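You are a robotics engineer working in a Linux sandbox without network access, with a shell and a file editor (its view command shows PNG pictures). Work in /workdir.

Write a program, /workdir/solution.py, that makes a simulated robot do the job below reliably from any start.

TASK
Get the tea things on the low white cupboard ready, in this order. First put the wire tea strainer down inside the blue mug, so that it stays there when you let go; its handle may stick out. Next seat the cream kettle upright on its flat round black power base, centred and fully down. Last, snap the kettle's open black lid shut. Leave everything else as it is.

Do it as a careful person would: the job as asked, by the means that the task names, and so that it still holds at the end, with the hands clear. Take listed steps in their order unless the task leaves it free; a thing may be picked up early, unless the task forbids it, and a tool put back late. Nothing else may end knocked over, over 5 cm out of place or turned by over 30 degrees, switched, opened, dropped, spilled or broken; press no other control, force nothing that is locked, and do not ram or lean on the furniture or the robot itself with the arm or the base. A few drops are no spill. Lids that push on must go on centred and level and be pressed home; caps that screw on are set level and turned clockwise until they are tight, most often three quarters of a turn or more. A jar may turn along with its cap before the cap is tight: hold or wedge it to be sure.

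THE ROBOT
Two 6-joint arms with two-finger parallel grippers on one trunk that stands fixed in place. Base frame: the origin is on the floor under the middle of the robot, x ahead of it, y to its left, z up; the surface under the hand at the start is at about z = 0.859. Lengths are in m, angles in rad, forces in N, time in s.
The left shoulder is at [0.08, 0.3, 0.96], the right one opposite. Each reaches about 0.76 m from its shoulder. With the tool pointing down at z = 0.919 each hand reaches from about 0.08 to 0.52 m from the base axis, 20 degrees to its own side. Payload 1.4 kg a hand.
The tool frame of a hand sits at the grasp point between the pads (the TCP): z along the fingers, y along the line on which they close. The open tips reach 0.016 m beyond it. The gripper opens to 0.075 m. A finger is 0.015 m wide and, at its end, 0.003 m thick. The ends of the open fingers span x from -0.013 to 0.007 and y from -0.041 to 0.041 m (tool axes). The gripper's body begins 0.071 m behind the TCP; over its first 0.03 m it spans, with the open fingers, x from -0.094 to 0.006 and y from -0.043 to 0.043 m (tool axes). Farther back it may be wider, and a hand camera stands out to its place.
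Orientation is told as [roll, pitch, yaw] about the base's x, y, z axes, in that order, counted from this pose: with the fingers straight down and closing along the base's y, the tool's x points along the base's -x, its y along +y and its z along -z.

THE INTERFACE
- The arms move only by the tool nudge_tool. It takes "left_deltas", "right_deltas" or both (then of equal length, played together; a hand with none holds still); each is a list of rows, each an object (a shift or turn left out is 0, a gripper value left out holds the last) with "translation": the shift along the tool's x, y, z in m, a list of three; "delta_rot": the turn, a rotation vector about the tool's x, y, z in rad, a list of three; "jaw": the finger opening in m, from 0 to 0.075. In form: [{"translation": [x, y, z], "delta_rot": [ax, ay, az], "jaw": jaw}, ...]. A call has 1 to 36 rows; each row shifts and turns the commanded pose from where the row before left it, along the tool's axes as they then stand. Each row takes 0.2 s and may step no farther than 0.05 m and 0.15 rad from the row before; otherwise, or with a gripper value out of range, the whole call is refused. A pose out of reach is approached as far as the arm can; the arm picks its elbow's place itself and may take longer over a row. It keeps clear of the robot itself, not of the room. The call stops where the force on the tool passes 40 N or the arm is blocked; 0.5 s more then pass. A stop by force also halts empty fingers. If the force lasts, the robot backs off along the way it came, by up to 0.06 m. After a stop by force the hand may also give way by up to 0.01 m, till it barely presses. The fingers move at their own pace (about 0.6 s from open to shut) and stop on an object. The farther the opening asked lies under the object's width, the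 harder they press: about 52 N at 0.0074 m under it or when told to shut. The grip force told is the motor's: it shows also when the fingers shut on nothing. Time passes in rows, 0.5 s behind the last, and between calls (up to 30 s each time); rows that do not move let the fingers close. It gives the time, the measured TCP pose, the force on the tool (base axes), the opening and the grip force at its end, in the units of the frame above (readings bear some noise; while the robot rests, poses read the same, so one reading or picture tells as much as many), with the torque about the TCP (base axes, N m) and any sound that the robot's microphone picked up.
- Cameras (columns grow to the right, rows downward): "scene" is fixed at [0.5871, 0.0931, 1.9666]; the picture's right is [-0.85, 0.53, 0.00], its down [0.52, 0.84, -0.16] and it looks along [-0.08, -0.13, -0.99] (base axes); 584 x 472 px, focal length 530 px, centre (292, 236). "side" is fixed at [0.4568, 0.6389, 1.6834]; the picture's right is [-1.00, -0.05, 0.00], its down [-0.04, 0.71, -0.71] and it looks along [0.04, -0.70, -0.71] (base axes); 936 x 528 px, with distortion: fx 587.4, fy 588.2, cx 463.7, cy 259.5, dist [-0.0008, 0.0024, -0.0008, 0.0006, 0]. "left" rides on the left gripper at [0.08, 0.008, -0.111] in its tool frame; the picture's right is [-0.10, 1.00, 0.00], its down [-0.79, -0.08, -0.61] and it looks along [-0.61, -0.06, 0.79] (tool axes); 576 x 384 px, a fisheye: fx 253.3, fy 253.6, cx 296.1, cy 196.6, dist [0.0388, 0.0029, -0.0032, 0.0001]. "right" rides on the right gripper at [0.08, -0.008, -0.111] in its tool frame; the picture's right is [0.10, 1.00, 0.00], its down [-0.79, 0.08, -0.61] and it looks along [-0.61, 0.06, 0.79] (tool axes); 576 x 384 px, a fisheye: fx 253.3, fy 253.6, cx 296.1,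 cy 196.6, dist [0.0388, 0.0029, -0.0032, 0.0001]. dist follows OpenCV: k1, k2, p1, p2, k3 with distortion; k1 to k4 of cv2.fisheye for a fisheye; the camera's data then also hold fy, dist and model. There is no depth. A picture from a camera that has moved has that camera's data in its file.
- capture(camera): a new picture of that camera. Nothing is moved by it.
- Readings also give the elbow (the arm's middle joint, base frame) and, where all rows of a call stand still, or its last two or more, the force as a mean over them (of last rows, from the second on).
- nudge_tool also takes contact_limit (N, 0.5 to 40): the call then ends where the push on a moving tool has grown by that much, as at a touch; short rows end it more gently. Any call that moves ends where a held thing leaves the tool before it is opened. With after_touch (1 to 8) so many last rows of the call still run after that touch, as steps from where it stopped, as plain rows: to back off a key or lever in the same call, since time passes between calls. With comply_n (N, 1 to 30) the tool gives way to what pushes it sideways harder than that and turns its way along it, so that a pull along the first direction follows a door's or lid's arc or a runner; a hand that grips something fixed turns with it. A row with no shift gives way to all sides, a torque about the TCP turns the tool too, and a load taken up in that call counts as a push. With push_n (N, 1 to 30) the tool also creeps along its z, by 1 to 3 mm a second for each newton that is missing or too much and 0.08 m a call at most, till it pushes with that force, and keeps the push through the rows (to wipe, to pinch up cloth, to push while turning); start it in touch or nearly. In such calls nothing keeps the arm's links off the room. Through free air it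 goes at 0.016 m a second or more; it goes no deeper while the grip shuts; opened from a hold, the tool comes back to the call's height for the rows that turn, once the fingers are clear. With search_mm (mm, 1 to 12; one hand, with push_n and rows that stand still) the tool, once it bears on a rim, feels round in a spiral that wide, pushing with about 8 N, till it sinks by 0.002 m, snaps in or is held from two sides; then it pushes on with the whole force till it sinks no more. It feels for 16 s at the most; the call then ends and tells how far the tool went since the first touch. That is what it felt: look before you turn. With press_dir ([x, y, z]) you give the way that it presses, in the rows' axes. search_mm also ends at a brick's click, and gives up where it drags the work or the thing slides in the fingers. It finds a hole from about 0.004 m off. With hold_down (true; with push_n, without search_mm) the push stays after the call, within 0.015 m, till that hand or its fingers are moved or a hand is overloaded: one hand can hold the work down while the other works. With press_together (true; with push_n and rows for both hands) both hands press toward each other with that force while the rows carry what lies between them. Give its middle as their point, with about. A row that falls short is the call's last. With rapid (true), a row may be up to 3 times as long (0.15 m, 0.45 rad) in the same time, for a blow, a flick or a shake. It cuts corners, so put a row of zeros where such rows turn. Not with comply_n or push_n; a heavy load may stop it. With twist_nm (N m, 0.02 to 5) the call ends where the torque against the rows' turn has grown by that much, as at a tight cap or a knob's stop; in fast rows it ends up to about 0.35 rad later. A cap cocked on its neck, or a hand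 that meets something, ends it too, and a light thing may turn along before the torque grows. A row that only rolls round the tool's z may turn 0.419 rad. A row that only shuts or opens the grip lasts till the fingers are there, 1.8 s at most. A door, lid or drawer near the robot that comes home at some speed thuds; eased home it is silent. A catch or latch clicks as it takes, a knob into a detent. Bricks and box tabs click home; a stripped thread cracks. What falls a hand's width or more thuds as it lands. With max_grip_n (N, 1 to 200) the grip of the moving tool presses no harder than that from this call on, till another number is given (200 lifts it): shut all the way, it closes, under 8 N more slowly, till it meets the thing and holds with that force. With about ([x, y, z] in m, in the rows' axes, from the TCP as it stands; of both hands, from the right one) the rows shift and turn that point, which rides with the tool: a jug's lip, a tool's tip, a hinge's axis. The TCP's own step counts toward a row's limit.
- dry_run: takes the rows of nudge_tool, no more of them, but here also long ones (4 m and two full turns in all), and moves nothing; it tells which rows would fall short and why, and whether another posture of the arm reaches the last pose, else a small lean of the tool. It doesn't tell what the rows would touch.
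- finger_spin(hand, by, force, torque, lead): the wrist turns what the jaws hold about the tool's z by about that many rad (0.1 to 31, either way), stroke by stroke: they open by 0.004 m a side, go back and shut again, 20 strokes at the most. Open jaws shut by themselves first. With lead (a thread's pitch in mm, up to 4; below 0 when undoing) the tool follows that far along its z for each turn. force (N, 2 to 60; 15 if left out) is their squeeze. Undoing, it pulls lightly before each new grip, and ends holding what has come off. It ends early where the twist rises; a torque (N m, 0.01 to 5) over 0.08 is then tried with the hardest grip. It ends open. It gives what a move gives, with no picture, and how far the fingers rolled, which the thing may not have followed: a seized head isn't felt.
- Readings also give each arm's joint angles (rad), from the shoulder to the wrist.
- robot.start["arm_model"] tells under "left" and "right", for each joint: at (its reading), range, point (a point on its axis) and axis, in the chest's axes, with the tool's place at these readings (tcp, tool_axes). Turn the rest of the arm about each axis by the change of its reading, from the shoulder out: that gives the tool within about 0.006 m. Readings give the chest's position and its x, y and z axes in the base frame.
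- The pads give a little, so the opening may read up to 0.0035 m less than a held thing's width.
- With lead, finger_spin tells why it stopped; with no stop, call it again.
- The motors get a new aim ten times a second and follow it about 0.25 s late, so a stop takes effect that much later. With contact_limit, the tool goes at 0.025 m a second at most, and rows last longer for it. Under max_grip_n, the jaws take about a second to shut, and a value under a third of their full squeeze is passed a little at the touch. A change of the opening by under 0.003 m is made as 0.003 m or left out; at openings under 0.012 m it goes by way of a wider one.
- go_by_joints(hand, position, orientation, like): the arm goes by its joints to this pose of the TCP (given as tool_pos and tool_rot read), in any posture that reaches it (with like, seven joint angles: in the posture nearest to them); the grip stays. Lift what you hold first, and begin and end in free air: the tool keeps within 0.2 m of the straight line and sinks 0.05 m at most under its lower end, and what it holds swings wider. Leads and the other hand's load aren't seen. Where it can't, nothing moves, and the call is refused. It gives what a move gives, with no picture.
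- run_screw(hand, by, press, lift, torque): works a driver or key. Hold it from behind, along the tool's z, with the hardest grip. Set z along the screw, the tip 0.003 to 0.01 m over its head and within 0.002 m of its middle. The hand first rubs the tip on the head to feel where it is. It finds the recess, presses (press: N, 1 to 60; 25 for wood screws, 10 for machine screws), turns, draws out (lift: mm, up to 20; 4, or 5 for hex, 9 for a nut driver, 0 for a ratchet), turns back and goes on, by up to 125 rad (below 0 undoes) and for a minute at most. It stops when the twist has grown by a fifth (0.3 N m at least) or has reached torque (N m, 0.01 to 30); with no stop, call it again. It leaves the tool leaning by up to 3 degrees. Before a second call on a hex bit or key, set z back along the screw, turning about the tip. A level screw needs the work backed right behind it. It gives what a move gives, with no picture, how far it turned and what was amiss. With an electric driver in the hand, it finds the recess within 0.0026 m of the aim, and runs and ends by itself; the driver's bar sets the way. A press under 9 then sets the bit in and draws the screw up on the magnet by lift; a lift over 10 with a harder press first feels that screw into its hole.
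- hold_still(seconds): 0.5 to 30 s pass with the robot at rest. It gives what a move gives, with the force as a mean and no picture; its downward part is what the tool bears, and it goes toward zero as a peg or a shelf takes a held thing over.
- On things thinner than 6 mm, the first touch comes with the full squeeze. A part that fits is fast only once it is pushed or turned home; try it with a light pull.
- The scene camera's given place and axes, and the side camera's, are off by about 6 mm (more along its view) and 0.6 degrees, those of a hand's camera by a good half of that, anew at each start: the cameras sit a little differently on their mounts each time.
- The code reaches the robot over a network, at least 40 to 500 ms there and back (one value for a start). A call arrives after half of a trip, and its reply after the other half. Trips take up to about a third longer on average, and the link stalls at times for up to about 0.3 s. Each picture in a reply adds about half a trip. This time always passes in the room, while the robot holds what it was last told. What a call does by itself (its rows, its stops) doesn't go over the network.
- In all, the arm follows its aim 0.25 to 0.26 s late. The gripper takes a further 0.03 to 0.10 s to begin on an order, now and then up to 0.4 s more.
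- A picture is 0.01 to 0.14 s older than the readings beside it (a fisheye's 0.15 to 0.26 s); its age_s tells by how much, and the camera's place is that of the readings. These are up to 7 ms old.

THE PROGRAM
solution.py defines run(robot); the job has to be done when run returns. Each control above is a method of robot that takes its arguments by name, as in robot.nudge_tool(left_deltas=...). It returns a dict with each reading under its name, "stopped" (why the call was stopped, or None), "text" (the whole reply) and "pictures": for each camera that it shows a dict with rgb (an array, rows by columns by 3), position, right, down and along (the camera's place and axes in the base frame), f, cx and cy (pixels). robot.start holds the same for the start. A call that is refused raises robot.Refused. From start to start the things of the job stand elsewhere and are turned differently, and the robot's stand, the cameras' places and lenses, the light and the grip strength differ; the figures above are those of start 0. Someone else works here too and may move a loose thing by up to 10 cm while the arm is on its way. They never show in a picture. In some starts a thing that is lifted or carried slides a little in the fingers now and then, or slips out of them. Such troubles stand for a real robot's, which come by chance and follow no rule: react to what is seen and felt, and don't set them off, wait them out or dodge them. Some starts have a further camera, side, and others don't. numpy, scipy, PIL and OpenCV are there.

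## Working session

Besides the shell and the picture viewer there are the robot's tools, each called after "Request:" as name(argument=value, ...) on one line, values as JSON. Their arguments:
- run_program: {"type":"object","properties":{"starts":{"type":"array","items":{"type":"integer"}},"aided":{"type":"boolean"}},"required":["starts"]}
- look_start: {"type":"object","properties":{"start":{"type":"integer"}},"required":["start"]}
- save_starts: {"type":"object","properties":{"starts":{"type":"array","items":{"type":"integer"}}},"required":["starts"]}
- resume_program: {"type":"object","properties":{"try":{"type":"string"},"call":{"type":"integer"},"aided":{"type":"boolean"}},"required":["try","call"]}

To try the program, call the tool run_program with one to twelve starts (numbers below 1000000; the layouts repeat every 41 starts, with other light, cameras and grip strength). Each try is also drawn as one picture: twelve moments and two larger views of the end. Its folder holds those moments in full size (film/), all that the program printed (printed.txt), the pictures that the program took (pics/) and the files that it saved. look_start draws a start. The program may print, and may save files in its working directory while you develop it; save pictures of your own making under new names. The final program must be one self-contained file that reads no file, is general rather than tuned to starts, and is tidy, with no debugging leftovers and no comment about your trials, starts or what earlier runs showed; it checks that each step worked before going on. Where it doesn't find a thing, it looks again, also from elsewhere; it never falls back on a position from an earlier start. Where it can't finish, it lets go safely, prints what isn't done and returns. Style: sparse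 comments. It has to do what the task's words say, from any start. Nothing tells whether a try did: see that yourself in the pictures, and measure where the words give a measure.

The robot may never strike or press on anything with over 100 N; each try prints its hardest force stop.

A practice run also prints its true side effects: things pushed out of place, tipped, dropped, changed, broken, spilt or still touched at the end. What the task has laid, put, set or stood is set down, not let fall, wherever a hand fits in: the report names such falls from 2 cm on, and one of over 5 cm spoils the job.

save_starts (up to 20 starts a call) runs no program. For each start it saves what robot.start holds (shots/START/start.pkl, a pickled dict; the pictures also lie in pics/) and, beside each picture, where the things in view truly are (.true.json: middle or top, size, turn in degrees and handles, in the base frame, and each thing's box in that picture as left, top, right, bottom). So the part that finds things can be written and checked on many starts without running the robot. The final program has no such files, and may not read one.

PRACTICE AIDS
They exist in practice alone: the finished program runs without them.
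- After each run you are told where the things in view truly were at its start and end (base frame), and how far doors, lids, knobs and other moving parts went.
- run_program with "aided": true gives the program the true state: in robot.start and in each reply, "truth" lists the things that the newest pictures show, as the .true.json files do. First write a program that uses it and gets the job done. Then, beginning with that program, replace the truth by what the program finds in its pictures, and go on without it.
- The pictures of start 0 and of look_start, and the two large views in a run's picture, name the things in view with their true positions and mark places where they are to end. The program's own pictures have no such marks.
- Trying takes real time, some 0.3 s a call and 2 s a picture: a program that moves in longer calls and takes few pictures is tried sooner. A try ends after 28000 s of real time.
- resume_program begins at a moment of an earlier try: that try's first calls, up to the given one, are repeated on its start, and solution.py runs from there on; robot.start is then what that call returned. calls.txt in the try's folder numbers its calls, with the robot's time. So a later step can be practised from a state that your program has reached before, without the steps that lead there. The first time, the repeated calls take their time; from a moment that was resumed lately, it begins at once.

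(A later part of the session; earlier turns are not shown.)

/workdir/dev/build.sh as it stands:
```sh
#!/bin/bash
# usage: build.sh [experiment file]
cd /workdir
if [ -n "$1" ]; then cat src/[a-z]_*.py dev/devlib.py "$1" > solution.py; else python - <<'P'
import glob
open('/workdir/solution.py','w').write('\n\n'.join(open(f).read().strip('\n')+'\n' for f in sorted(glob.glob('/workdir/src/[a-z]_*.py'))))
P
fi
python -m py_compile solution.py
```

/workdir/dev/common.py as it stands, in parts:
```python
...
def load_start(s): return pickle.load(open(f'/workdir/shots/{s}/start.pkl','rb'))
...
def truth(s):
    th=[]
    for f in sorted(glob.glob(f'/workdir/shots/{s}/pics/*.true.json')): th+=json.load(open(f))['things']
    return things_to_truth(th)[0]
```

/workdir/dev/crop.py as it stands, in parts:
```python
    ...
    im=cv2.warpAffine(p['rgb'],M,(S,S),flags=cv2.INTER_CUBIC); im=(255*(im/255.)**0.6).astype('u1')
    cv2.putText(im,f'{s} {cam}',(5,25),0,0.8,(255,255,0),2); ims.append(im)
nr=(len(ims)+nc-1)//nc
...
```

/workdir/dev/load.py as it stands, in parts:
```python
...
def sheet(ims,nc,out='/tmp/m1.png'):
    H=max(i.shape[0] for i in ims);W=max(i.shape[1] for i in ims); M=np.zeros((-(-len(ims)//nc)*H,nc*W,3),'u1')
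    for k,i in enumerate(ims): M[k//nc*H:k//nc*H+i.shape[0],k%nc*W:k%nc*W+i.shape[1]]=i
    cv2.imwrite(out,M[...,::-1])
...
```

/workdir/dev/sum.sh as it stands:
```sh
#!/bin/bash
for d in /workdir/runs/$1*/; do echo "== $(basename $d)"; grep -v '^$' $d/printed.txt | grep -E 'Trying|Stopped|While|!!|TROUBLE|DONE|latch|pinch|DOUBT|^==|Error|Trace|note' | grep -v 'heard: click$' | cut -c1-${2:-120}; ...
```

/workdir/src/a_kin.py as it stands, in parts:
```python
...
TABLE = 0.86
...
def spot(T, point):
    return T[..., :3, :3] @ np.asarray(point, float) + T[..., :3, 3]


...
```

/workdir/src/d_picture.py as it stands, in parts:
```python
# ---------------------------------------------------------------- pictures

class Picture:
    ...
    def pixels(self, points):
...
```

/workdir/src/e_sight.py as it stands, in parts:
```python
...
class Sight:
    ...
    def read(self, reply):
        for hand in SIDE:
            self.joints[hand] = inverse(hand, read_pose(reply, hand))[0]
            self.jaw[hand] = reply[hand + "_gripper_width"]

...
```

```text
truly, parts that move: kettle lid turns from 0 (shut) to 82 (open) degrees: 82 at the start, -0 to 82 on the way, -0 at the end; blender speed dial turns from 0 (shut) to 120 (open) degrees: 0 at the start, 0 to 0 on the way, 0 at the end; kettle switch turns from 0 (shut) to 14 (open) degrees: 0 at the start, 0 to 0 on the way, 0 at the end; right cupboard door turns from 0 (shut) to 108 (open) degrees: 0 at the start, 0 to 0 on the way, 0 at the end; left cupboard door turns from 0 (shut) to 108 (open) degrees: 0 at the start, 0 to 0 on the way, 0 at the end; blender drive turns from 0 (shut) to 180 (open) degrees: 0 at the start, 0 to 0 on the way, 0 at the end
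                                                                                                                                                                                                                                                                                                                                                                                                                                                                                                                                                                                                                                                                                                                                                                                                                                                                                                                                                                                                                                                                                                                                                                                                                                                                                                                                                                                                                                                                                                                                                                                                                                                                                                                                                                                                                                                                                                                                                                                                                                                                                                                                                                                                                                                                                                                                                                                                                                                                                                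                                                                                                  .

start 28: the program ran to its end; ended at 160 s after 132 calls; force stops 0; side effects: none; picture: runs/035_start28/film.png
truly, at the start (base frame, m): tea strainer middle [0.413, -0.222, 0.884], turned -90.0 degrees; mug top [0.546, -0.231, 0.867], turned 42.0 degrees; kettle middle [0.517, -0.031, 0.958], turned 180.0 degrees; kettle base top [0.677, 0.084, 0.877], turned -52.0 degrees; kettle lid middle [0.495, -0.031, 1.116], turned to 82.0 degrees (shut 0.0, open 82.0); blender speed dial middle [0.477, -0.39, 0.945], turned to 0.0 degrees (shut 0.0, open 120.0); right cupboard door middle [0.367, -0.344, 0.67], turned to 0.0 degrees (shut 0.0, open 108.0); kettle switch middle [0.494, 0.066, 0.882], turned to 0.0 degrees (shut 0.0, open 14.0); mug middle [0.559, -0.219, 0.907], turned 42.0 degrees; blender middle [0.57, -0.39, 0.935], turned -90.0 degrees; left cupboard door middle [0.367, 0.104, 0.67], turned to 0.0 degrees (shut 0.0, open 108.0); blender jug middle [0.57, -0.415, 1.113], turned -90.0 degrees; kettle base middle [0.677, 0.084, 0.871], turned -52.0 degrees; blender lid middle [0.57, -0.39, 1.222], turned -90.0 degrees
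truly, at the end (base frame, m): tea strainer middle [0.561, -0.228, 0.953], turned -171.0 degrees; mug top [0.546, -0.231, 0.867], turned 45.0 degrees; kettle middle [0.646, 0.096, 0.974], turned 161.0 degrees; kettle lid middle [0.672, 0.086, 1.075], turned to -0.0 degrees (shut 0.0, open 82.0); blender speed dial middle [0.477, -0.39, 0.945], turned to 0.0 degrees (shut 0.0, open 120.0); blender jug middle [0.57, -0.415, 1.113], turned -90.0 degrees; blender lid middle [0.57, -0.39, 1.222], turned -90.0 degrees; blender middle [0.57, -0.39, 0.935], turned -90.0 degrees; mug middle [0.559, -0.218, 0.907], turned 45.0 degrees
truly, parts that move: kettle lid turns from 0 (shut) to 82 (open) degrees: 82 at the start, -0 to 82 on the way, -0 at the end; blender speed dial turns from 0 (shut) to 120 (open) degrees: 0 at the start, 0 to 0 on the way, 0 at the end; right cupboard door turns from 0 (shut) to 108 (open) degrees: 0 at the start, 0 to 0 on the way, 0 at the end; kettle switch turns from 0 (shut) to 14 (open) degrees: 0 at the start, 0 to 0 on the way, 0 at the end; left cupboard door turns from 0 (shut) to 108 (open) degrees: 0 at the start, 0 to 0 on the way, 0 at the end
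                                                                                                                                                                                                                                                                                                                                                                                                                                                                                                                                                                                                                                                                                                                                                                                                                                                                                                                                                                                                                                                                                                                                                                                                                                                                                                                                                                                                                                                                                                                                                                                                                                                                                                                                                                                                                                                                                                                                                                                                                                                                                                                                                                                                                                                                                                                                                                                                                                                                                                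                                                                                                  .

start 29: the program ran to its end; ended at 224 s after 137 calls; force stops 0; side effects: none; picture: runs/035_start29/film.png
truly, at the start (base frame, m): tea strainer middle [0.49, -0.18, 0.884], turned -90.0 degrees; mug top [0.594, -0.128, 0.867], turned -103.0 degrees; kettle middle [0.569, 0.02, 0.958], turned -180.0 degrees; kettle base top [0.712, 0.25, 0.877], turned -171.0 degrees; kettle lid middle [0.547, 0.019, 1.116], turned to 81.9 degrees (shut 0.0, open 82.0); blender speed dial middle [0.527, -0.34, 0.945], turned to 0.0 degrees (shut 0.0, open 120.0); right cupboard door middle [0.417, -0.294, 0.67], turned to 0.0 degrees (shut 0.0, open 108.0); blender middle [0.62, -0.34, 0.935], turned -90.0 degrees; kettle switch middle [0.545, 0.117, 0.882], turned to -0.0 degrees (shut 0.0, open 14.0); mug middle [0.59, -0.145, 0.907], turned -103.0 degrees; blender drive middle [0.62, -0.34, 1.006], turned to 0.0 degrees (shut 0.0, open 180.0); left cupboard door middle [0.417, 0.154, 0.67], turned to 0.0 degrees (shut 0.0, open 108.0); blender jug middle [0.62, -0.365, 1.113], turned -90.0 degrees; kettle base middle [0.712, 0.25, 0.871], turned -171.0 degrees; blender lid middle [0.62, -0.34, 1.222], turned -90.0 degrees; blender cord middle [0.812, -0.24, 0.889]
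truly, at the end (base frame, m): tea strainer middle [0.621, -0.118, 0.956], turned -157.0 degrees; mug top [0.602, -0.126, 0.867], turned -103.0 degrees; kettle middle [0.678, 0.252, 0.974], turned 175.0 degrees; kettle base top [0.712, 0.25, 0.877], turned -171.0 degrees; kettle lid middle [0.705, 0.249, 1.075], turned to -0.0 degrees (shut 0.0, open 82.0); blender speed dial middle [0.527, -0.34, 0.945], turned to 0.0 degrees (shut 0.0, open 120.0); blender jug middle [0.62, -0.365, 1.113], turned -90.0 degrees; blender lid middle [0.62, -0.34, 1.222], turned -90.0 degrees; blender drive middle [0.62, -0.34, 1.006], turned to 0.0 degrees (shut 0.0, open 180.0); blender middle [0.62, -0.34, 0.935], turned -90.0 degrees; kettle switch middle [0.662, 0.35, 0.898], turned to 0.0 degrees (shut 0.0, open 14.0)
truly, parts that move: kettle lid turns from 0 (shut) to 82 (open) degrees: 81.9 at the start, -0 to 82 on the way, -0 at the end; blender speed dial turns from 0 (shut) to 120 (open) degrees: 0 at the start, 0 to 0 on the way, 0 at the end; right cupboard door turns from 0 (shut) to 108 (open) degrees: 0 at the start, 0 to 0 on the way, 0 at the end; kettle switch turns from 0 (shut) to 14 (open) degrees: -0 at the start, -0 to -0 on the way, 0 at the end; blender drive turns from 0 (shut) to 180 (open) degrees: 0 at the start, 0 to 0 on the way, 0 at the end; left cupboard door turns from 0 (shut) to 108 (open) degrees: 0 at the start, 0 to 0 on the way, 0 at the end
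                                                                                                                                                                                                                                                                                                                                                                                                                                                                                                                                                                                                                                                                                                                                                                                                                                                                                                                                                                                                                                                                                                                                                                                                                                                                                                                                                                                                                                                                                                                                                                                                                                                                                                                                                                                                                                                                                                                                                                                                                                                                                                                                                                                                                                                                                                                                                                                                                                                                                                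                                                                                                  .

start 31: the program ran to its end; ended at 178 s after 134 calls; force stops 0; side effects: none; picture: runs/035_start31/film.png
truly, at the start (base frame, m): tea strainer middle [0.49, -0.18, 0.884], turned -90.0 degrees; mug top [0.614, -0.135, 0.867], turned -41.0 degrees; kettle middle [0.569, 0.02, 0.958], turned -180.0 degrees; kettle base top [0.512, 0.228, 0.877], turned -102.0 degrees; kettle lid middle [0.547, 0.019, 1.116], turned to 81.9 degrees (shut 0.0, open 82.0); kettle base middle [0.512, 0.228, 0.871], turned -102.0 degrees; blender speed dial middle [0.527, -0.34, 0.945], turned to 0.0 degrees (shut 0.0, open 120.0); right cupboard door middle [0.417, -0.294, 0.67], turned to 0.0 degrees (shut 0.0, open 108.0); blender middle [0.62, -0.34, 0.935], turned -90.0 degrees; kettle switch middle [0.545, 0.117, 0.882], turned to -0.0 degrees (shut 0.0, open 14.0); left cupboard door middle [0.417, 0.154, 0.67], turned to 0.0 degrees (shut 0.0, open 108.0); mug middle [0.628, -0.147, 0.907], turned -41.0 degrees; blender jug middle [0.62, -0.365, 1.113], turned -90.0 degrees; kettle base cord middle [0.735, 0.128, 0.917]; blender lid middle [0.62, -0.34, 1.222], turned -90.0 degrees; blender cord middle [0.812, -0.24, 0.889]
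truly, at the end (base frame, m): tea strainer middle [0.634, -0.13, 0.954], turned -164.0 degrees; mug top [0.614, -0.136, 0.867], turned -41.0 degrees; kettle middle [0.481, 0.232, 0.974], turned 171.0 degrees; kettle base top [0.512, 0.228, 0.877], turned -102.0 degrees; kettle lid middle [0.509, 0.227, 1.075], turned to -0.0 degrees (shut 0.0, open 82.0); kettle switch middle [0.473, 0.331, 0.898], turned to 0.0 degrees (shut 0.0, open 14.0); blender speed dial middle [0.527, -0.34, 0.945], turned to 0.0 degrees (shut 0.0, open 120.0); blender jug middle [0.62, -0.365, 1.113], turned -90.0 degrees; blender lid middle [0.62, -0.34, 1.222], turned -90.0 degrees; kettle base middle [0.512, 0.228, 0.871], turned -102.0 degrees; blender middle [0.62, -0.34, 0.935], turned -90.0 degrees
truly, parts that move: kettle lid turns from 0 (shut) to 82 (open) degrees: 81.9 at the start, -0 to 81.9 on the way, -0 at the end; blender speed dial turns from 0 (shut) to 120 (open) degrees: 0 at the start, 0 to 0 on the way, 0 at the end; right cupboard door turns from 0 (shut) to 108 (open) degrees: 0 at the start, 0 to 0 on the way, 0 at the end; kettle switch turns from 0 (shut) to 14 (open) degrees: -0 at the start, -0 to -0 on the way, 0 at the end; left cupboard door turns from 0 (shut) to 108 (open) degrees: 0 at the start, 0 to 0 on the way, 0 at the end
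                                                                                                                                                                                                                                                                                                                                                                                                                                                                                                                                                                                                                                                                                                                                                                                                                                                                                                                                                                                                                                                                                                                                                                                                                                                                                                                                                                                                                                                                                                                                                                                                                                                                                                                                                                                                                                                                                                                                                                                                                                                                                                                                                                                                                                                                                                                                                                                                                                                                                                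                                                                                                  .
```

```bash
cd /workdir && dev/sum.sh 035; for d in runs/035*/; do grep -E '^Done' $d/printed.txt | tr '\n' ' '; echo; done
```

```text
== 035_start21
   pinch right [0.08 1.75 0.   3.14]
== put_strainer_in_mug t72
== put_kettle_on_base t135
   latch at 11 reach 0.083
== shut_lid t167
== 035_start22
   pinch right [0.08 1.75 0.   3.14]
== put_strainer_in_mug t68
== put_kettle_on_base t142
   latch at 8 reach 0.083
== shut_lid t170
== 035_start25
   pinch right [ 0.07  1.3  -0.17  3.14]
== put_strainer_in_mug t67
== put_kettle_on_base t132
   latch at 17 reach 0.083
== shut_lid t161
== 035_start26
   pinch right [0.09 1.9  0.   3.14]
== put_strainer_in_mug t72
== put_kettle_on_base t165
   latch at 8 reach 0.083
== shut_lid t192
== 035_start27
   pinch right [0.08 1.75 0.   3.14]
== put_strainer_in_mug t73
== put_kettle_on_base t169
   latch at 11 reach 0.083
== shut_lid t205
== 035_start28
   pinch right [0.08 1.75 0.   3.14]
== put_strainer_in_mug t64
== put_kettle_on_base t125
38 t141 l press_lid ke48/2 DOUBT blender seat 2.2 0.1 0.8
   latch at 8 reach 0.083
39 t154 l press_lid  DOUBT blender seat 18.1 -0.2 0.8
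== shut_lid t154
40 t160 s check_result ba100/6 DOUBT blender seat 3.0 0.2 0.9
== 035_start29
   pinch right [0.09 1.9  0.   3.14]
== put_strainer_in_mug t77
== put_kettle_on_base t184
   latch at 8 reach 0.083
== shut_lid t218
== 035_start31
2 t0 s get_ready  DOUBT strainer
3 t13 s get_ready  DOUBT strainer
   pinch right [0.09 1.9  0.   3.14]
== put_strainer_in_mug t73
== put_kettle_on_base t147
   latch at 8 reach 0.083
== shut_lid t174
Done: looking round. Done: strainer in the mug. Done: kettle on its base. Done: lid shut. Done: last check. 
Done: looking round. Done: strainer in the mug. Done: kettle on its base. Done: lid shut. Done: last check. 
Done: looking round. Done: strainer in the mug. Done: kettle on its base. Done: lid shut. Done: last check. 
Done: looking round. Done: strainer in the mug. Done: kettle on its base. Done: lid shut. Done: last check. 
Done: looking round. Done: strainer in the mug. Done: kettle on its base. Done: lid shut. Done: last check. 
Done: looking round. Done: strainer in the mug. Done: kettle on its base. Done: lid shut. Done: last check. 
Done: looking round. Done: strainer in the mug. Done: kettle on its base. Done: lid shut. Done: last check. 
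Done: looking round. Done: strainer in the mug. Done: kettle on its base. Done: lid shut. Done: last check. 
```

View /workdir/runs/035_start26/film.png

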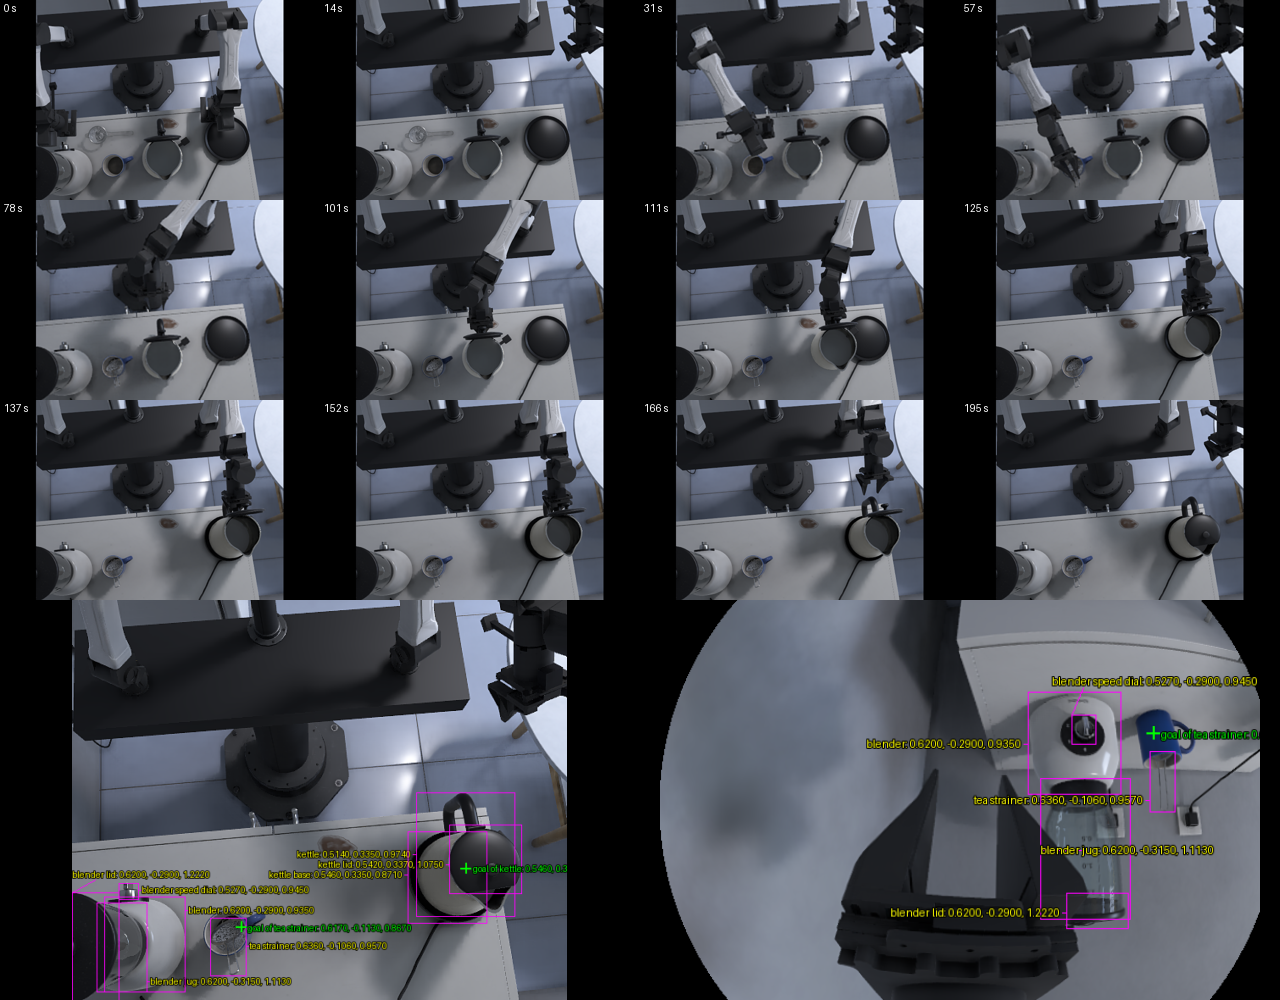

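```bash
cd /workdir && dev/build.sh && cp solution.py keep/solution_035.py && rm -rf keep/src_035 && cp -r src keep/src_035 && ls runs | tail -60 | tr '\n' ' '; ls shots | tr '\n' ' '; cat dev/load.py dev/vs.py dev/common.py dev/ed.py dev/t_plan.py
```

```text
012_start7 013_start7 014_start7 015_start2 016_start7 017_start7 018_start16 018_start3 019_start10 019_start16 019_start5 020_start12 020_start7 021_start12 021_start7 022_start2 022_start31 023_start2 023_start24 023_start31 024_start24 024_start30 025_start31 026_start2 027_start0 027_start1 027_start4 027_start6 028_start0 028_start10 028_start4 028_start9 029_start23 029_start32 029_start38 029_start5 030_start3 030_start7 031_start10 031_start11 031_start13 031_start14 031_start16 031_start17 031_start19 031_start2 031_start20 031_start8 032_start17 033_start32 034_start15 034_start18 035_start21 035_start22 035_start25 035_start26 035_start27 035_start28 035_start29 035_start31 0 1 10 11 12 13 14 15 16 17 18 19 2 20 21 22 23 24 25 26 27 28 29 3 30 31 32 33 34 35 36 37 38 39 4 5 6 7 8 9 import sys,time; sys.path[:0]=['/workdir/dev']
from common import *
for _f in sorted(glob.glob('/workdir/src/[a-y]_*.py')): exec(compile(open(_f).read(),_f,'exec'))
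def draw(sight,camera,pic,k=1.5,names=None):
    im=cv2.resize((255*(pic.data['rgb']/255.)**0.7).astype('u1'),None,fx=k,fy=k,interpolation=cv2.INTER_CUBIC); poses=sight.now(camera,pic)
    for n in names or THINGS:
        if n not in poses: continue
        t=sight.in_view(pic,poses,n)[0]
        if len(t)<2: continue
        uv,nn=pic.project(np.linalg.inv(poses['camera'])@poses[n],t); d,q=pic.nearest_edges(uv,nn,t[:,9],2)
        for u,dd,qq in zip(uv,d,q): cv2.circle(im,tuple(np.round((u+0.5)*k-0.5).astype(int)),1,(0,255,0) if qq>0.3 and abs(dd)<1.3 else (255,0,0),-1)
    return im[::-1,::-1].copy() if pic.fisheye else im
def sheet(ims,nc,out='/tmp/m1.png'):
    H=max(i.shape[0] for i in ims);W=max(i.shape[1] for i in ims); M=np.zeros((-(-len(ims)//nc)*H,nc*W,3),'u1')
    for k,i in enumerate(ims): M[k//nc*H:k//nc*H+i.shape[0],k%nc*W:k%nc*W+i.shape[1]]=i
    cv2.imwrite(out,M[...,::-1])
def true_pose(tr,n):
    T=standing(*tr[n]); return T@pose([0.045,0,0],np.eye(3))@LYING if n=='strainer' else T
def replay(run,k):
    camera,data,pre=pickle.load(open(sorted(glob.glob(f'/workdir/runs/{run}*'),key=len)[0]+f'/p{k:02d}.pkl','rb'))
    S=Sight(); S.restore(pre[0]); S.holder,S.joints,S.jaw,S.lid=pre[1:5]; p=Picture(data); S.prepare(camera,p); S.doubted=pre[5]
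    return S,camera,p
def rectify(S,camera,p,T,xs,ys,px=0.00025):
    X,Y=np.meshgrid(np.arange(*xs,px),np.arange(*ys,px)); P=np.stack([X,Y,0*X],-1).reshape(-1,3)
    uv=p.pixels(place(np.linalg.inv(S.now(camera,p)['camera'])@T,P)).reshape(X.shape+(2,)).astype('f4')
    return cv2.remap((255*(p.data['rgb']/255.)**0.7).astype('u1'),uv,None,cv2.INTER_CUBIC)
class Fake:
    def __init__(s,st): s.start=st
def rejob(run,k,cls=None):
    S,c,p=replay(run,k); S.update(c,p,[n for n in THINGS if n not in S.doubted]); B=(cls or Job)(Fake(load_start(0))); B.sight=S; B.doubted=set(); B.last[c]=p
    for n,h in S.holder.items(): B.load[h]=balls_in_tool(S.value[n],STRAINER_BALLS if n=='strainer' else KETTLE_BALLS)
    return B
def parts(B,hand,q,jaw,load=None):
    c,r=robot_balls(hand,q,jaw,load); allp=("kettle","kettle handle","kettle lid","mug","base","strainer","blender"); o={}
    g=B.room.distance(c,allp+('table',))-r; o['room']=(round(g.min(),3),int(g.argmin())); o['table']=round((c[:,2]-r-TABLE).min(),3)
    for n in allp:
        T=B.room.things.get(n.split()[0])
        if T is not None:
            g=from_part(n,(c-T[:3,3])@T[:3,:3])-r
            if g.min()<0.03: o[n]=(round(g.min(),3),int(g.argmin()))
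    return {k:(tuple(map(float,v)) if type(v)==tuple else float(v)) for k,v in o.items()}
import sys,glob,cv2,numpy as np
d=sorted(glob.glob('/workdir/runs/'+sys.argv[1]+'*'),key=len)[0]; fs=sorted(glob.glob(d+'/v*.jpg'),key=lambda f:int(f.split('/v')[-1][:-4]))
if len(sys.argv)>2: fs=[f'{d}/v{int(k):02d}.jpg' for k in sys.argv[2:]]
ims=[cv2.imread(f) for f in fs]; ims=[cv2.resize(i,(int(i.shape[1]*384/i.shape[0]),384),interpolation=cv2.INTER_AREA) if i.shape[0]!=384 else i for i in ims]
nc=3 if len(ims)>4 else 2; H=384;W=max(i.shape[1] for i in ims); M=np.zeros((-(-len(ims)//nc)*H,nc*W,3),'u1')
for k,i in enumerate(ims): M[k//nc*H:k//nc*H+i.shape[0],k%nc*W:k%nc*W+i.shape[1]]=i
cv2.imwrite('/tmp/m1.png',M)
import json,glob,pickle,os
import numpy as np
np.set_printoptions(precision=4,suppress=True,linewidth=200)
def load_start(s): return pickle.load(open(f'/workdir/shots/{s}/start.pkl','rb'))
def things_to_truth(things):
    T={}
    for t in things: T.setdefault(t['name']+('_top' if 'top' in t else ''),t)
    o={}
    d=lambda a: np.array([np.cos(a),np.sin(a)])
    if 'kettle' in T:
        y=np.radians(T['kettle']['yaw']); c=np.array(T['kettle']['centre'][:2]); o['kettle']=np.r_[c-0.0315*d(y),y]
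    if 'mug' in T:
        y=np.radians(T['mug']['yaw']); o['mug']=np.r_[np.array(T['mug']['centre'][:2])-0.0185*d(y),y]
    if 'mug_top' in T: o['mug']=np.r_[T['mug_top']['top'][:2],np.radians(T['mug_top']['yaw'])]
    if 'kettle base' in T: o['base']=np.r_[T['kettle base']['centre'][:2],np.radians(T['kettle base']['yaw'])]
    if 'tea strainer' in T:
        y=np.radians(T['tea strainer']['yaw']); o['strainer']=np.r_[np.array(T['tea strainer']['centre'][:2]),y]
    if 'blender' in T: o['blender']=np.r_[T['blender']['centre'][:2],0]
    return o,T
def truth(s):
    th=[]
    for f in sorted(glob.glob(f'/workdir/shots/{s}/pics/*.true.json')): th+=json.load(open(f))['things']
    return things_to_truth(th)[0]
def sub(f,a,b,n=1):
    f='/workdir/'+f if '/' in f else __import__('glob').glob(f'/workdir/src/{f}_*.py')[0]
    s=open(f).read(); assert s.count(a)==n,(f,a,s.count(a)); open(f,'w').write(s.replace(a,b))
def swap(f,start,end,new):
    f='/workdir/'+f if '/' in f else __import__('glob').glob(f'/workdir/src/{f}_*.py')[0]
    s=open(f).read(); i=s.index(start); j=s.index(end,i+1) if end else len(s); open(f,'w').write(s[:i]+new+s[j:])
exec(open('/workdir/dev/load.py').read())
from multiprocessing import Pool
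class Fake:
    def __init__(s,st): s.start=st
def job(s,cls):
    B=cls(Fake(load_start(s))); tr=truth(s)
    for n in tr: B.sight.put(n,true_pose(tr,n))
    for h in SIDE: B.sight.joints[h]=inverse(h,HOME[h])[0]
    B.doubted=set(); return B
def one(s):
    B=job(s,StrainerJob); S=B.sight.where('strainer'); t=time.time(); m,h,w=B.plan_pick(S); o=f'{s:2d} yaw{np.degrees(yaw_of(S)):4.0f} m{m:.2f}'
    if h: o+=f' {h[0]} {w[:3].round(2)}'
    if m<0.35:
        m,h,w=max([(m,h,w) for h in SIDE for m,w in B.pinches(S,h,[0,np.pi])[:1]],key=lambda o:o[0]); T,held=pinch(S,*w); B.sight.joints[h]=inverse(h,T)[0]; m2,T2=B.plan_lay(h,held)
        o+=f' TURN {m:.2f} {h[0]} {w.round(2)} {m2:.2f} {(T2@held)[:2,3].round(2)} {yaw_of(T2@held):.1f}'
    return o+f' {time.time()-t:.0f}s'
if __name__=='__main__':
    R=Pool(2).map(one,list(map(int,sys.argv[1:])) or range(40),1)
    for a,b in zip(R[::2],R[1::2]): print(a.ljust(50),b)
```

```bash
cd /workdir && export OMP_NUM_THREADS=1 && cat > /tmp/a.py <<'E'
exec(open('/workdir/dev/load.py').read())
ims=[]
for s in (5,23,32,38,24,30,12,7):
    st=load_start(s); tr=truth(s)
    for cam in ('scene','side'):
        if cam not in st['pictures']: 
            ims.append(np.zeros((300,300,3),'u1')); continue
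        p=Picture(st['pictures'][cam]); c=np.r_[tr['base'][:2],TABLE+0.02]
        uv=p.pixels(spot(np.linalg.inv(p.pose),c)); im=(255*(p.data['rgb']/255.)**0.5).astype('u1')
        r=75 if cam=='scene' else 100
        M=np.float32([[150/r,0,150-uv[0]*150/r],[0,150/r,150-uv[1]*150/r]])
        im=cv2.warpAffine(im,M,(300,300),flags=cv2.INTER_CUBIC); cv2.putText(im,f'{s} {cam}',(5,20),0,0.6,(255,255,0),2); ims.append(im)
sheet(ims,4)
E
python /tmp/a.py
```

```text
(no output)
```

View /tmp/m1.png

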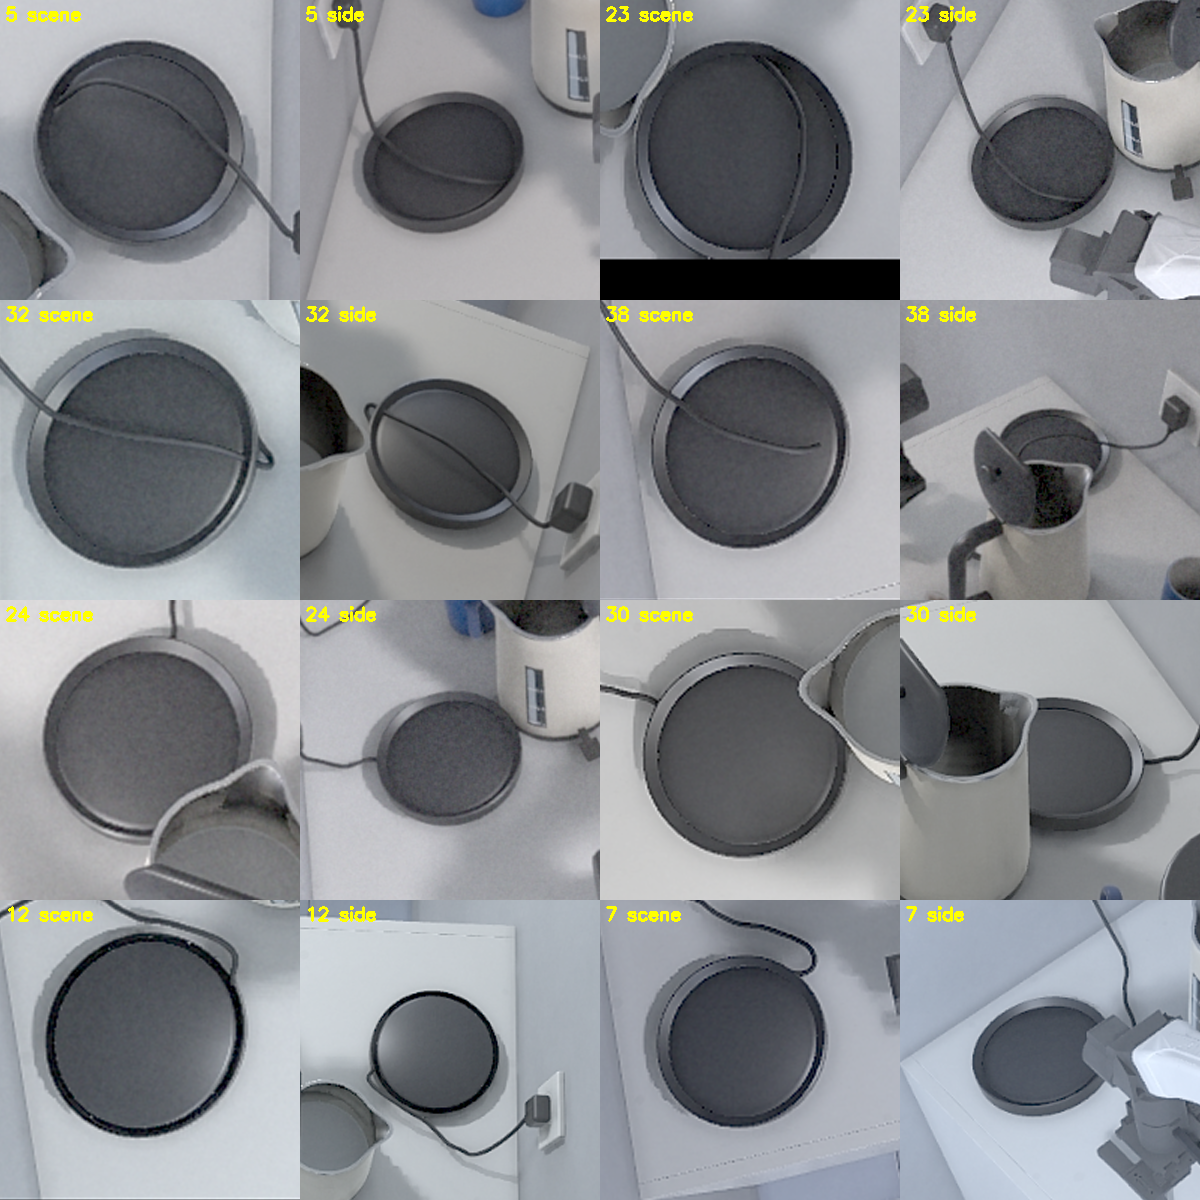

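```bash
cd /workdir && export OMP_NUM_THREADS=1 && cat > /tmp/a.py <<'E'
exec(open('/workdir/dev/load.py').read())
for s in (5,23,32,38,24,30,12):
    tr=truth(s); th=[]
    for f in sorted(glob.glob(f'/workdir/shots/{s}/pics/*.true.json')): th+=json.load(open(f))['things']
    b=tr['base']; P=tr['blender'][:2]+[0.258,0.40]
    print(s,'base',b.round(3),'kettle',(tr['kettle']-np.r_[b[:2],0]).round(3),'plug',(P-b[:2]).round(3),'mug',(tr['mug'][:2]-b[:2]).round(3))
    print('   ',[ {k:v for k,v in t.items() if k not in('name','box')} for t in th if t['name']=='kettle base cord'][:1])
E
python /tmp/a.py; ls runs/029_start5 | tr '\n' ' ' | cut -c1-600; cat runs/029_start5/printed.txt | grep -v '^ *\.$' | cut -c1-150 | head -40
```

```text
5 base [0.717 0.209 1.431] kettle [-0.166 -0.139 -3.142] plug [ 0.111 -0.099] mug [-0.033 -0.265]
    [{'centre': [0.749, 0.198, 0.909], 'corners': [[0.813, 0.148, 0.923], [0.666, 0.254, 0.892], [0.63, 0.222, 0.868], [0.817, 0.11, 0.99]], 'top_z': 0.99}]
23 base [0.675 0.131 1.466] kettle [-0.126 -0.112 -3.142] plug [ 0.153 -0.071] mug [-0.119 -0.301]
    [{'centre': [0.72, 0.134, 0.91], 'corners': [[0.816, 0.066, 0.969], [0.621, 0.174, 0.885], [0.589, 0.142, 0.868], [0.817, 0.06, 0.99]], 'top_z': 0.99}]
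32 base [0.767 0.109 1.588] kettle [-0.167 -0.139 -3.142] plug [ 0.111 -0.099] mug [-0.148 -0.307]
    [{'centre': [0.783, 0.08, 0.906], 'corners': [[0.866, 0.025, 0.942], [0.667, 0.132, 0.866], [0.668, 0.125, 0.863], [0.867, 0.01, 0.99]], 'top_z': 0.99}]
38 base [0.727 0.262 1.396] kettle [-0.176 -0.192 -3.142] plug [ 0.101 -0.152] mug [-0.037 -0.356]
    [{'centre': [0.754, 0.21, 0.914], 'corners': [[0.817, 0.126, 0.95], [0.647, 0.282, 0.868], [0.642, 0.277, 0.868], [0.817, 0.11, 0.99]], 'top_z': 0.99}]
24 base [ 0.653 -0.005  2.217] kettle [-0.152 -0.072  2.827] plug [0.175 0.015] mug [-0.066 -0.227]
    []
30 base [0.707 0.12  2.077] kettle [-0.152 -0.069 -2.985] plug [ 0.171 -0.01 ] mug [-0.07  -0.261]
    [{'centre': [0.779, 0.091, 0.892], 'corners': [[0.858, 0.089, 0.916], [0.867, 0.112, 0.983], [0.631, 0.077, 0.874], [0.631, 0.077, 0.874]], 'top_z': 0.99}]
12 base [ 0.767  0.226 -1.309] kettle [-0.167 -0.156 -3.142] plug [ 0.111 -0.116] mug [-0.123 -0.344]
    [{'centre': [0.776, 0.122, 0.906], 'corners': [[0.867, 0.11, 0.99], [0.682, 0.204, 0.875], [0.673, 0.176, 0.893], [0.83, 0.081, 0.897]], 'top_z': 0.99}]
calls.txt film film.png p01.pkl p02.pkl p03.pkl p04.pkl p05.pkl p06.pkl p07.pkl p08.pkl p09.pkl p10.pkl p100.pkl p101.pkl p102.pkl p103.pkl p104.pkl p105.pkl p106.pkl p107.pkl p108.pkl p109.pkl p11.pkl p110.pkl p111.pkl p112.pkl p113.pkl p114.pkl p115.pkl p116.pkl p117.pkl p118.pkl p119.pkl p12.pkl p120.pkl p121.pkl p122.pkl p123.pkl p124.pkl p125.pkl p126.pkl p127.pkl p128.pkl p129.pkl p13.pkl p130.pkl p131.pkl p132.pkl p133.pkl p134.pkl p135.pkl p136.pkl p137.pkl p138.pkl p139.pkl p14.pkl p140.pkl p141.pkl p142.pkl p143.pkl p144.pkl p145.pkl p146.pkl p147.pkl p148.pkl p149.pkl p15.pkl p150.p
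   pinch right [0.08 1.45 0.   0.  ]
5 t22 r pick_strainer 
6 t26 r pick_strainer 
7 t33 r pick_strainer st96/2 j16.8 in[-80   0   2]
8 t50 s strainer_is_in  DOUBT strainer
9 t50 s find  DOUBT strainer
10 t50 s find 
   pinch right [0.08 1.45 0.   3.14]
11 t63 r pick_strainer 
12 t67 r pick_strainer 
13 t74 r pick_strainer st96/6 j16.8 in[82  0 -1]
14 t83 r dip_strainer ba100/1 st96/6 j16.8 in[81 -1 -1]
15 t92 r dip_strainer st92/6 j16.8 in[81  0 -1]
16 t106 r dip_strainer ke32/1 ba100/5
17 t118 s strainer_is_in 
== 1 t118
18 t124 l take_handle ba94/6
19 t128 l take_handle ba91/5
   level 1.4 [-1.2  0.1] 0.1 [-0.1 -0. ]
20 t136 l take_handle ba90/5
21 t141 l lift_kettle ke90/5 ba90/5 j19.2 in[ 61   4 133] z5 W9.0
22 t144 l lift_kettle ke96/5 ba86/4 j19.2 in[ 61   4 133] z17 W10.0
23 t148 l carry ke96/5 ba89/3 j19.2 in[ 62   3 132] z37 W10.2
24 t151 l carry ke95/5 ba94/2 j19.2 in[ 62   4 133] z42 W10.1
26 t156 l carry ke96/5 ba100/2 j19.2 in[ 62   4 133] z43 W9.6
28 t160 l carry ke97/5 ba100/2 j19.2 in[ 62   4 133] z40 W9.7
30 t164 l carry ke94/5 ba100/2 j19.2 in[ 62   4 133] z44 W9.7
32 t168 l carry ke94/5 j19.2 in[ 62   4 133] z46 W9.7
34 t173 l carry ke94/5 j19.2 in[ 61   4 133] z46 W9.6
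36 t177 l carry ke93/5 ba100/2 j19.2 in[ 62   4 133] z45 W9.5 seat 1.5 28.7 0.3
38 t182 l lower_on_base ke92/5 ba100/2 j19.2 in[ 61   4 133] z36 W9.5 seat 4.5 19.4 1.2
39 t182 s lower_on_base ke87/6 ba90/5 j19.2 in[ 62   4 133] z35 W9.5 seat 4.2 18.8 0.9
40 t186 l lower_on_base ke91/5 ba100/1 j19.2 in[ 61   4 133] z34 W9.0 seat 6.1 17.0 1.5
41 t186 s lower_on_base ke84/6 ba90/5 j19.2 in[ 61   4 133] z33 W9.0 seat 5.9 16.4 1.3
42 t190 l lower_on_base ke91/5 ba100/1 j19.2 in[ 61   4 133] z34 W8.5 seat 6.3 17.0 1.6
43 t190 s lower_on_base ke85/6 ba90/5 j19.2 in[ 62   4 133] z33 W8.5 seat 5.9 16.4 1.3
44 t195 l lower_on_base ke93/5 ba100/1 j19.2 in[ 61   4 133] z34 W8.0 seat 5.9 16.9 1.3
45 t195 s lower_on_base ke86/6 ba90/5 j19.2 in[ 62   4 133] z33 W8.0 seat 5.7 16.4 1.2
46 t200 l lower_on_base ke92/5 ba100/1 j19.2 in[ 61   4 133] z24 W5.2 seat 3.9 7.7 1.3
47 t200 s lower_on_base ke83/7 ba87/5 j19.2 in[ 61   4 133] z24 W5.2 seat 3.7 7.3 1.1
```

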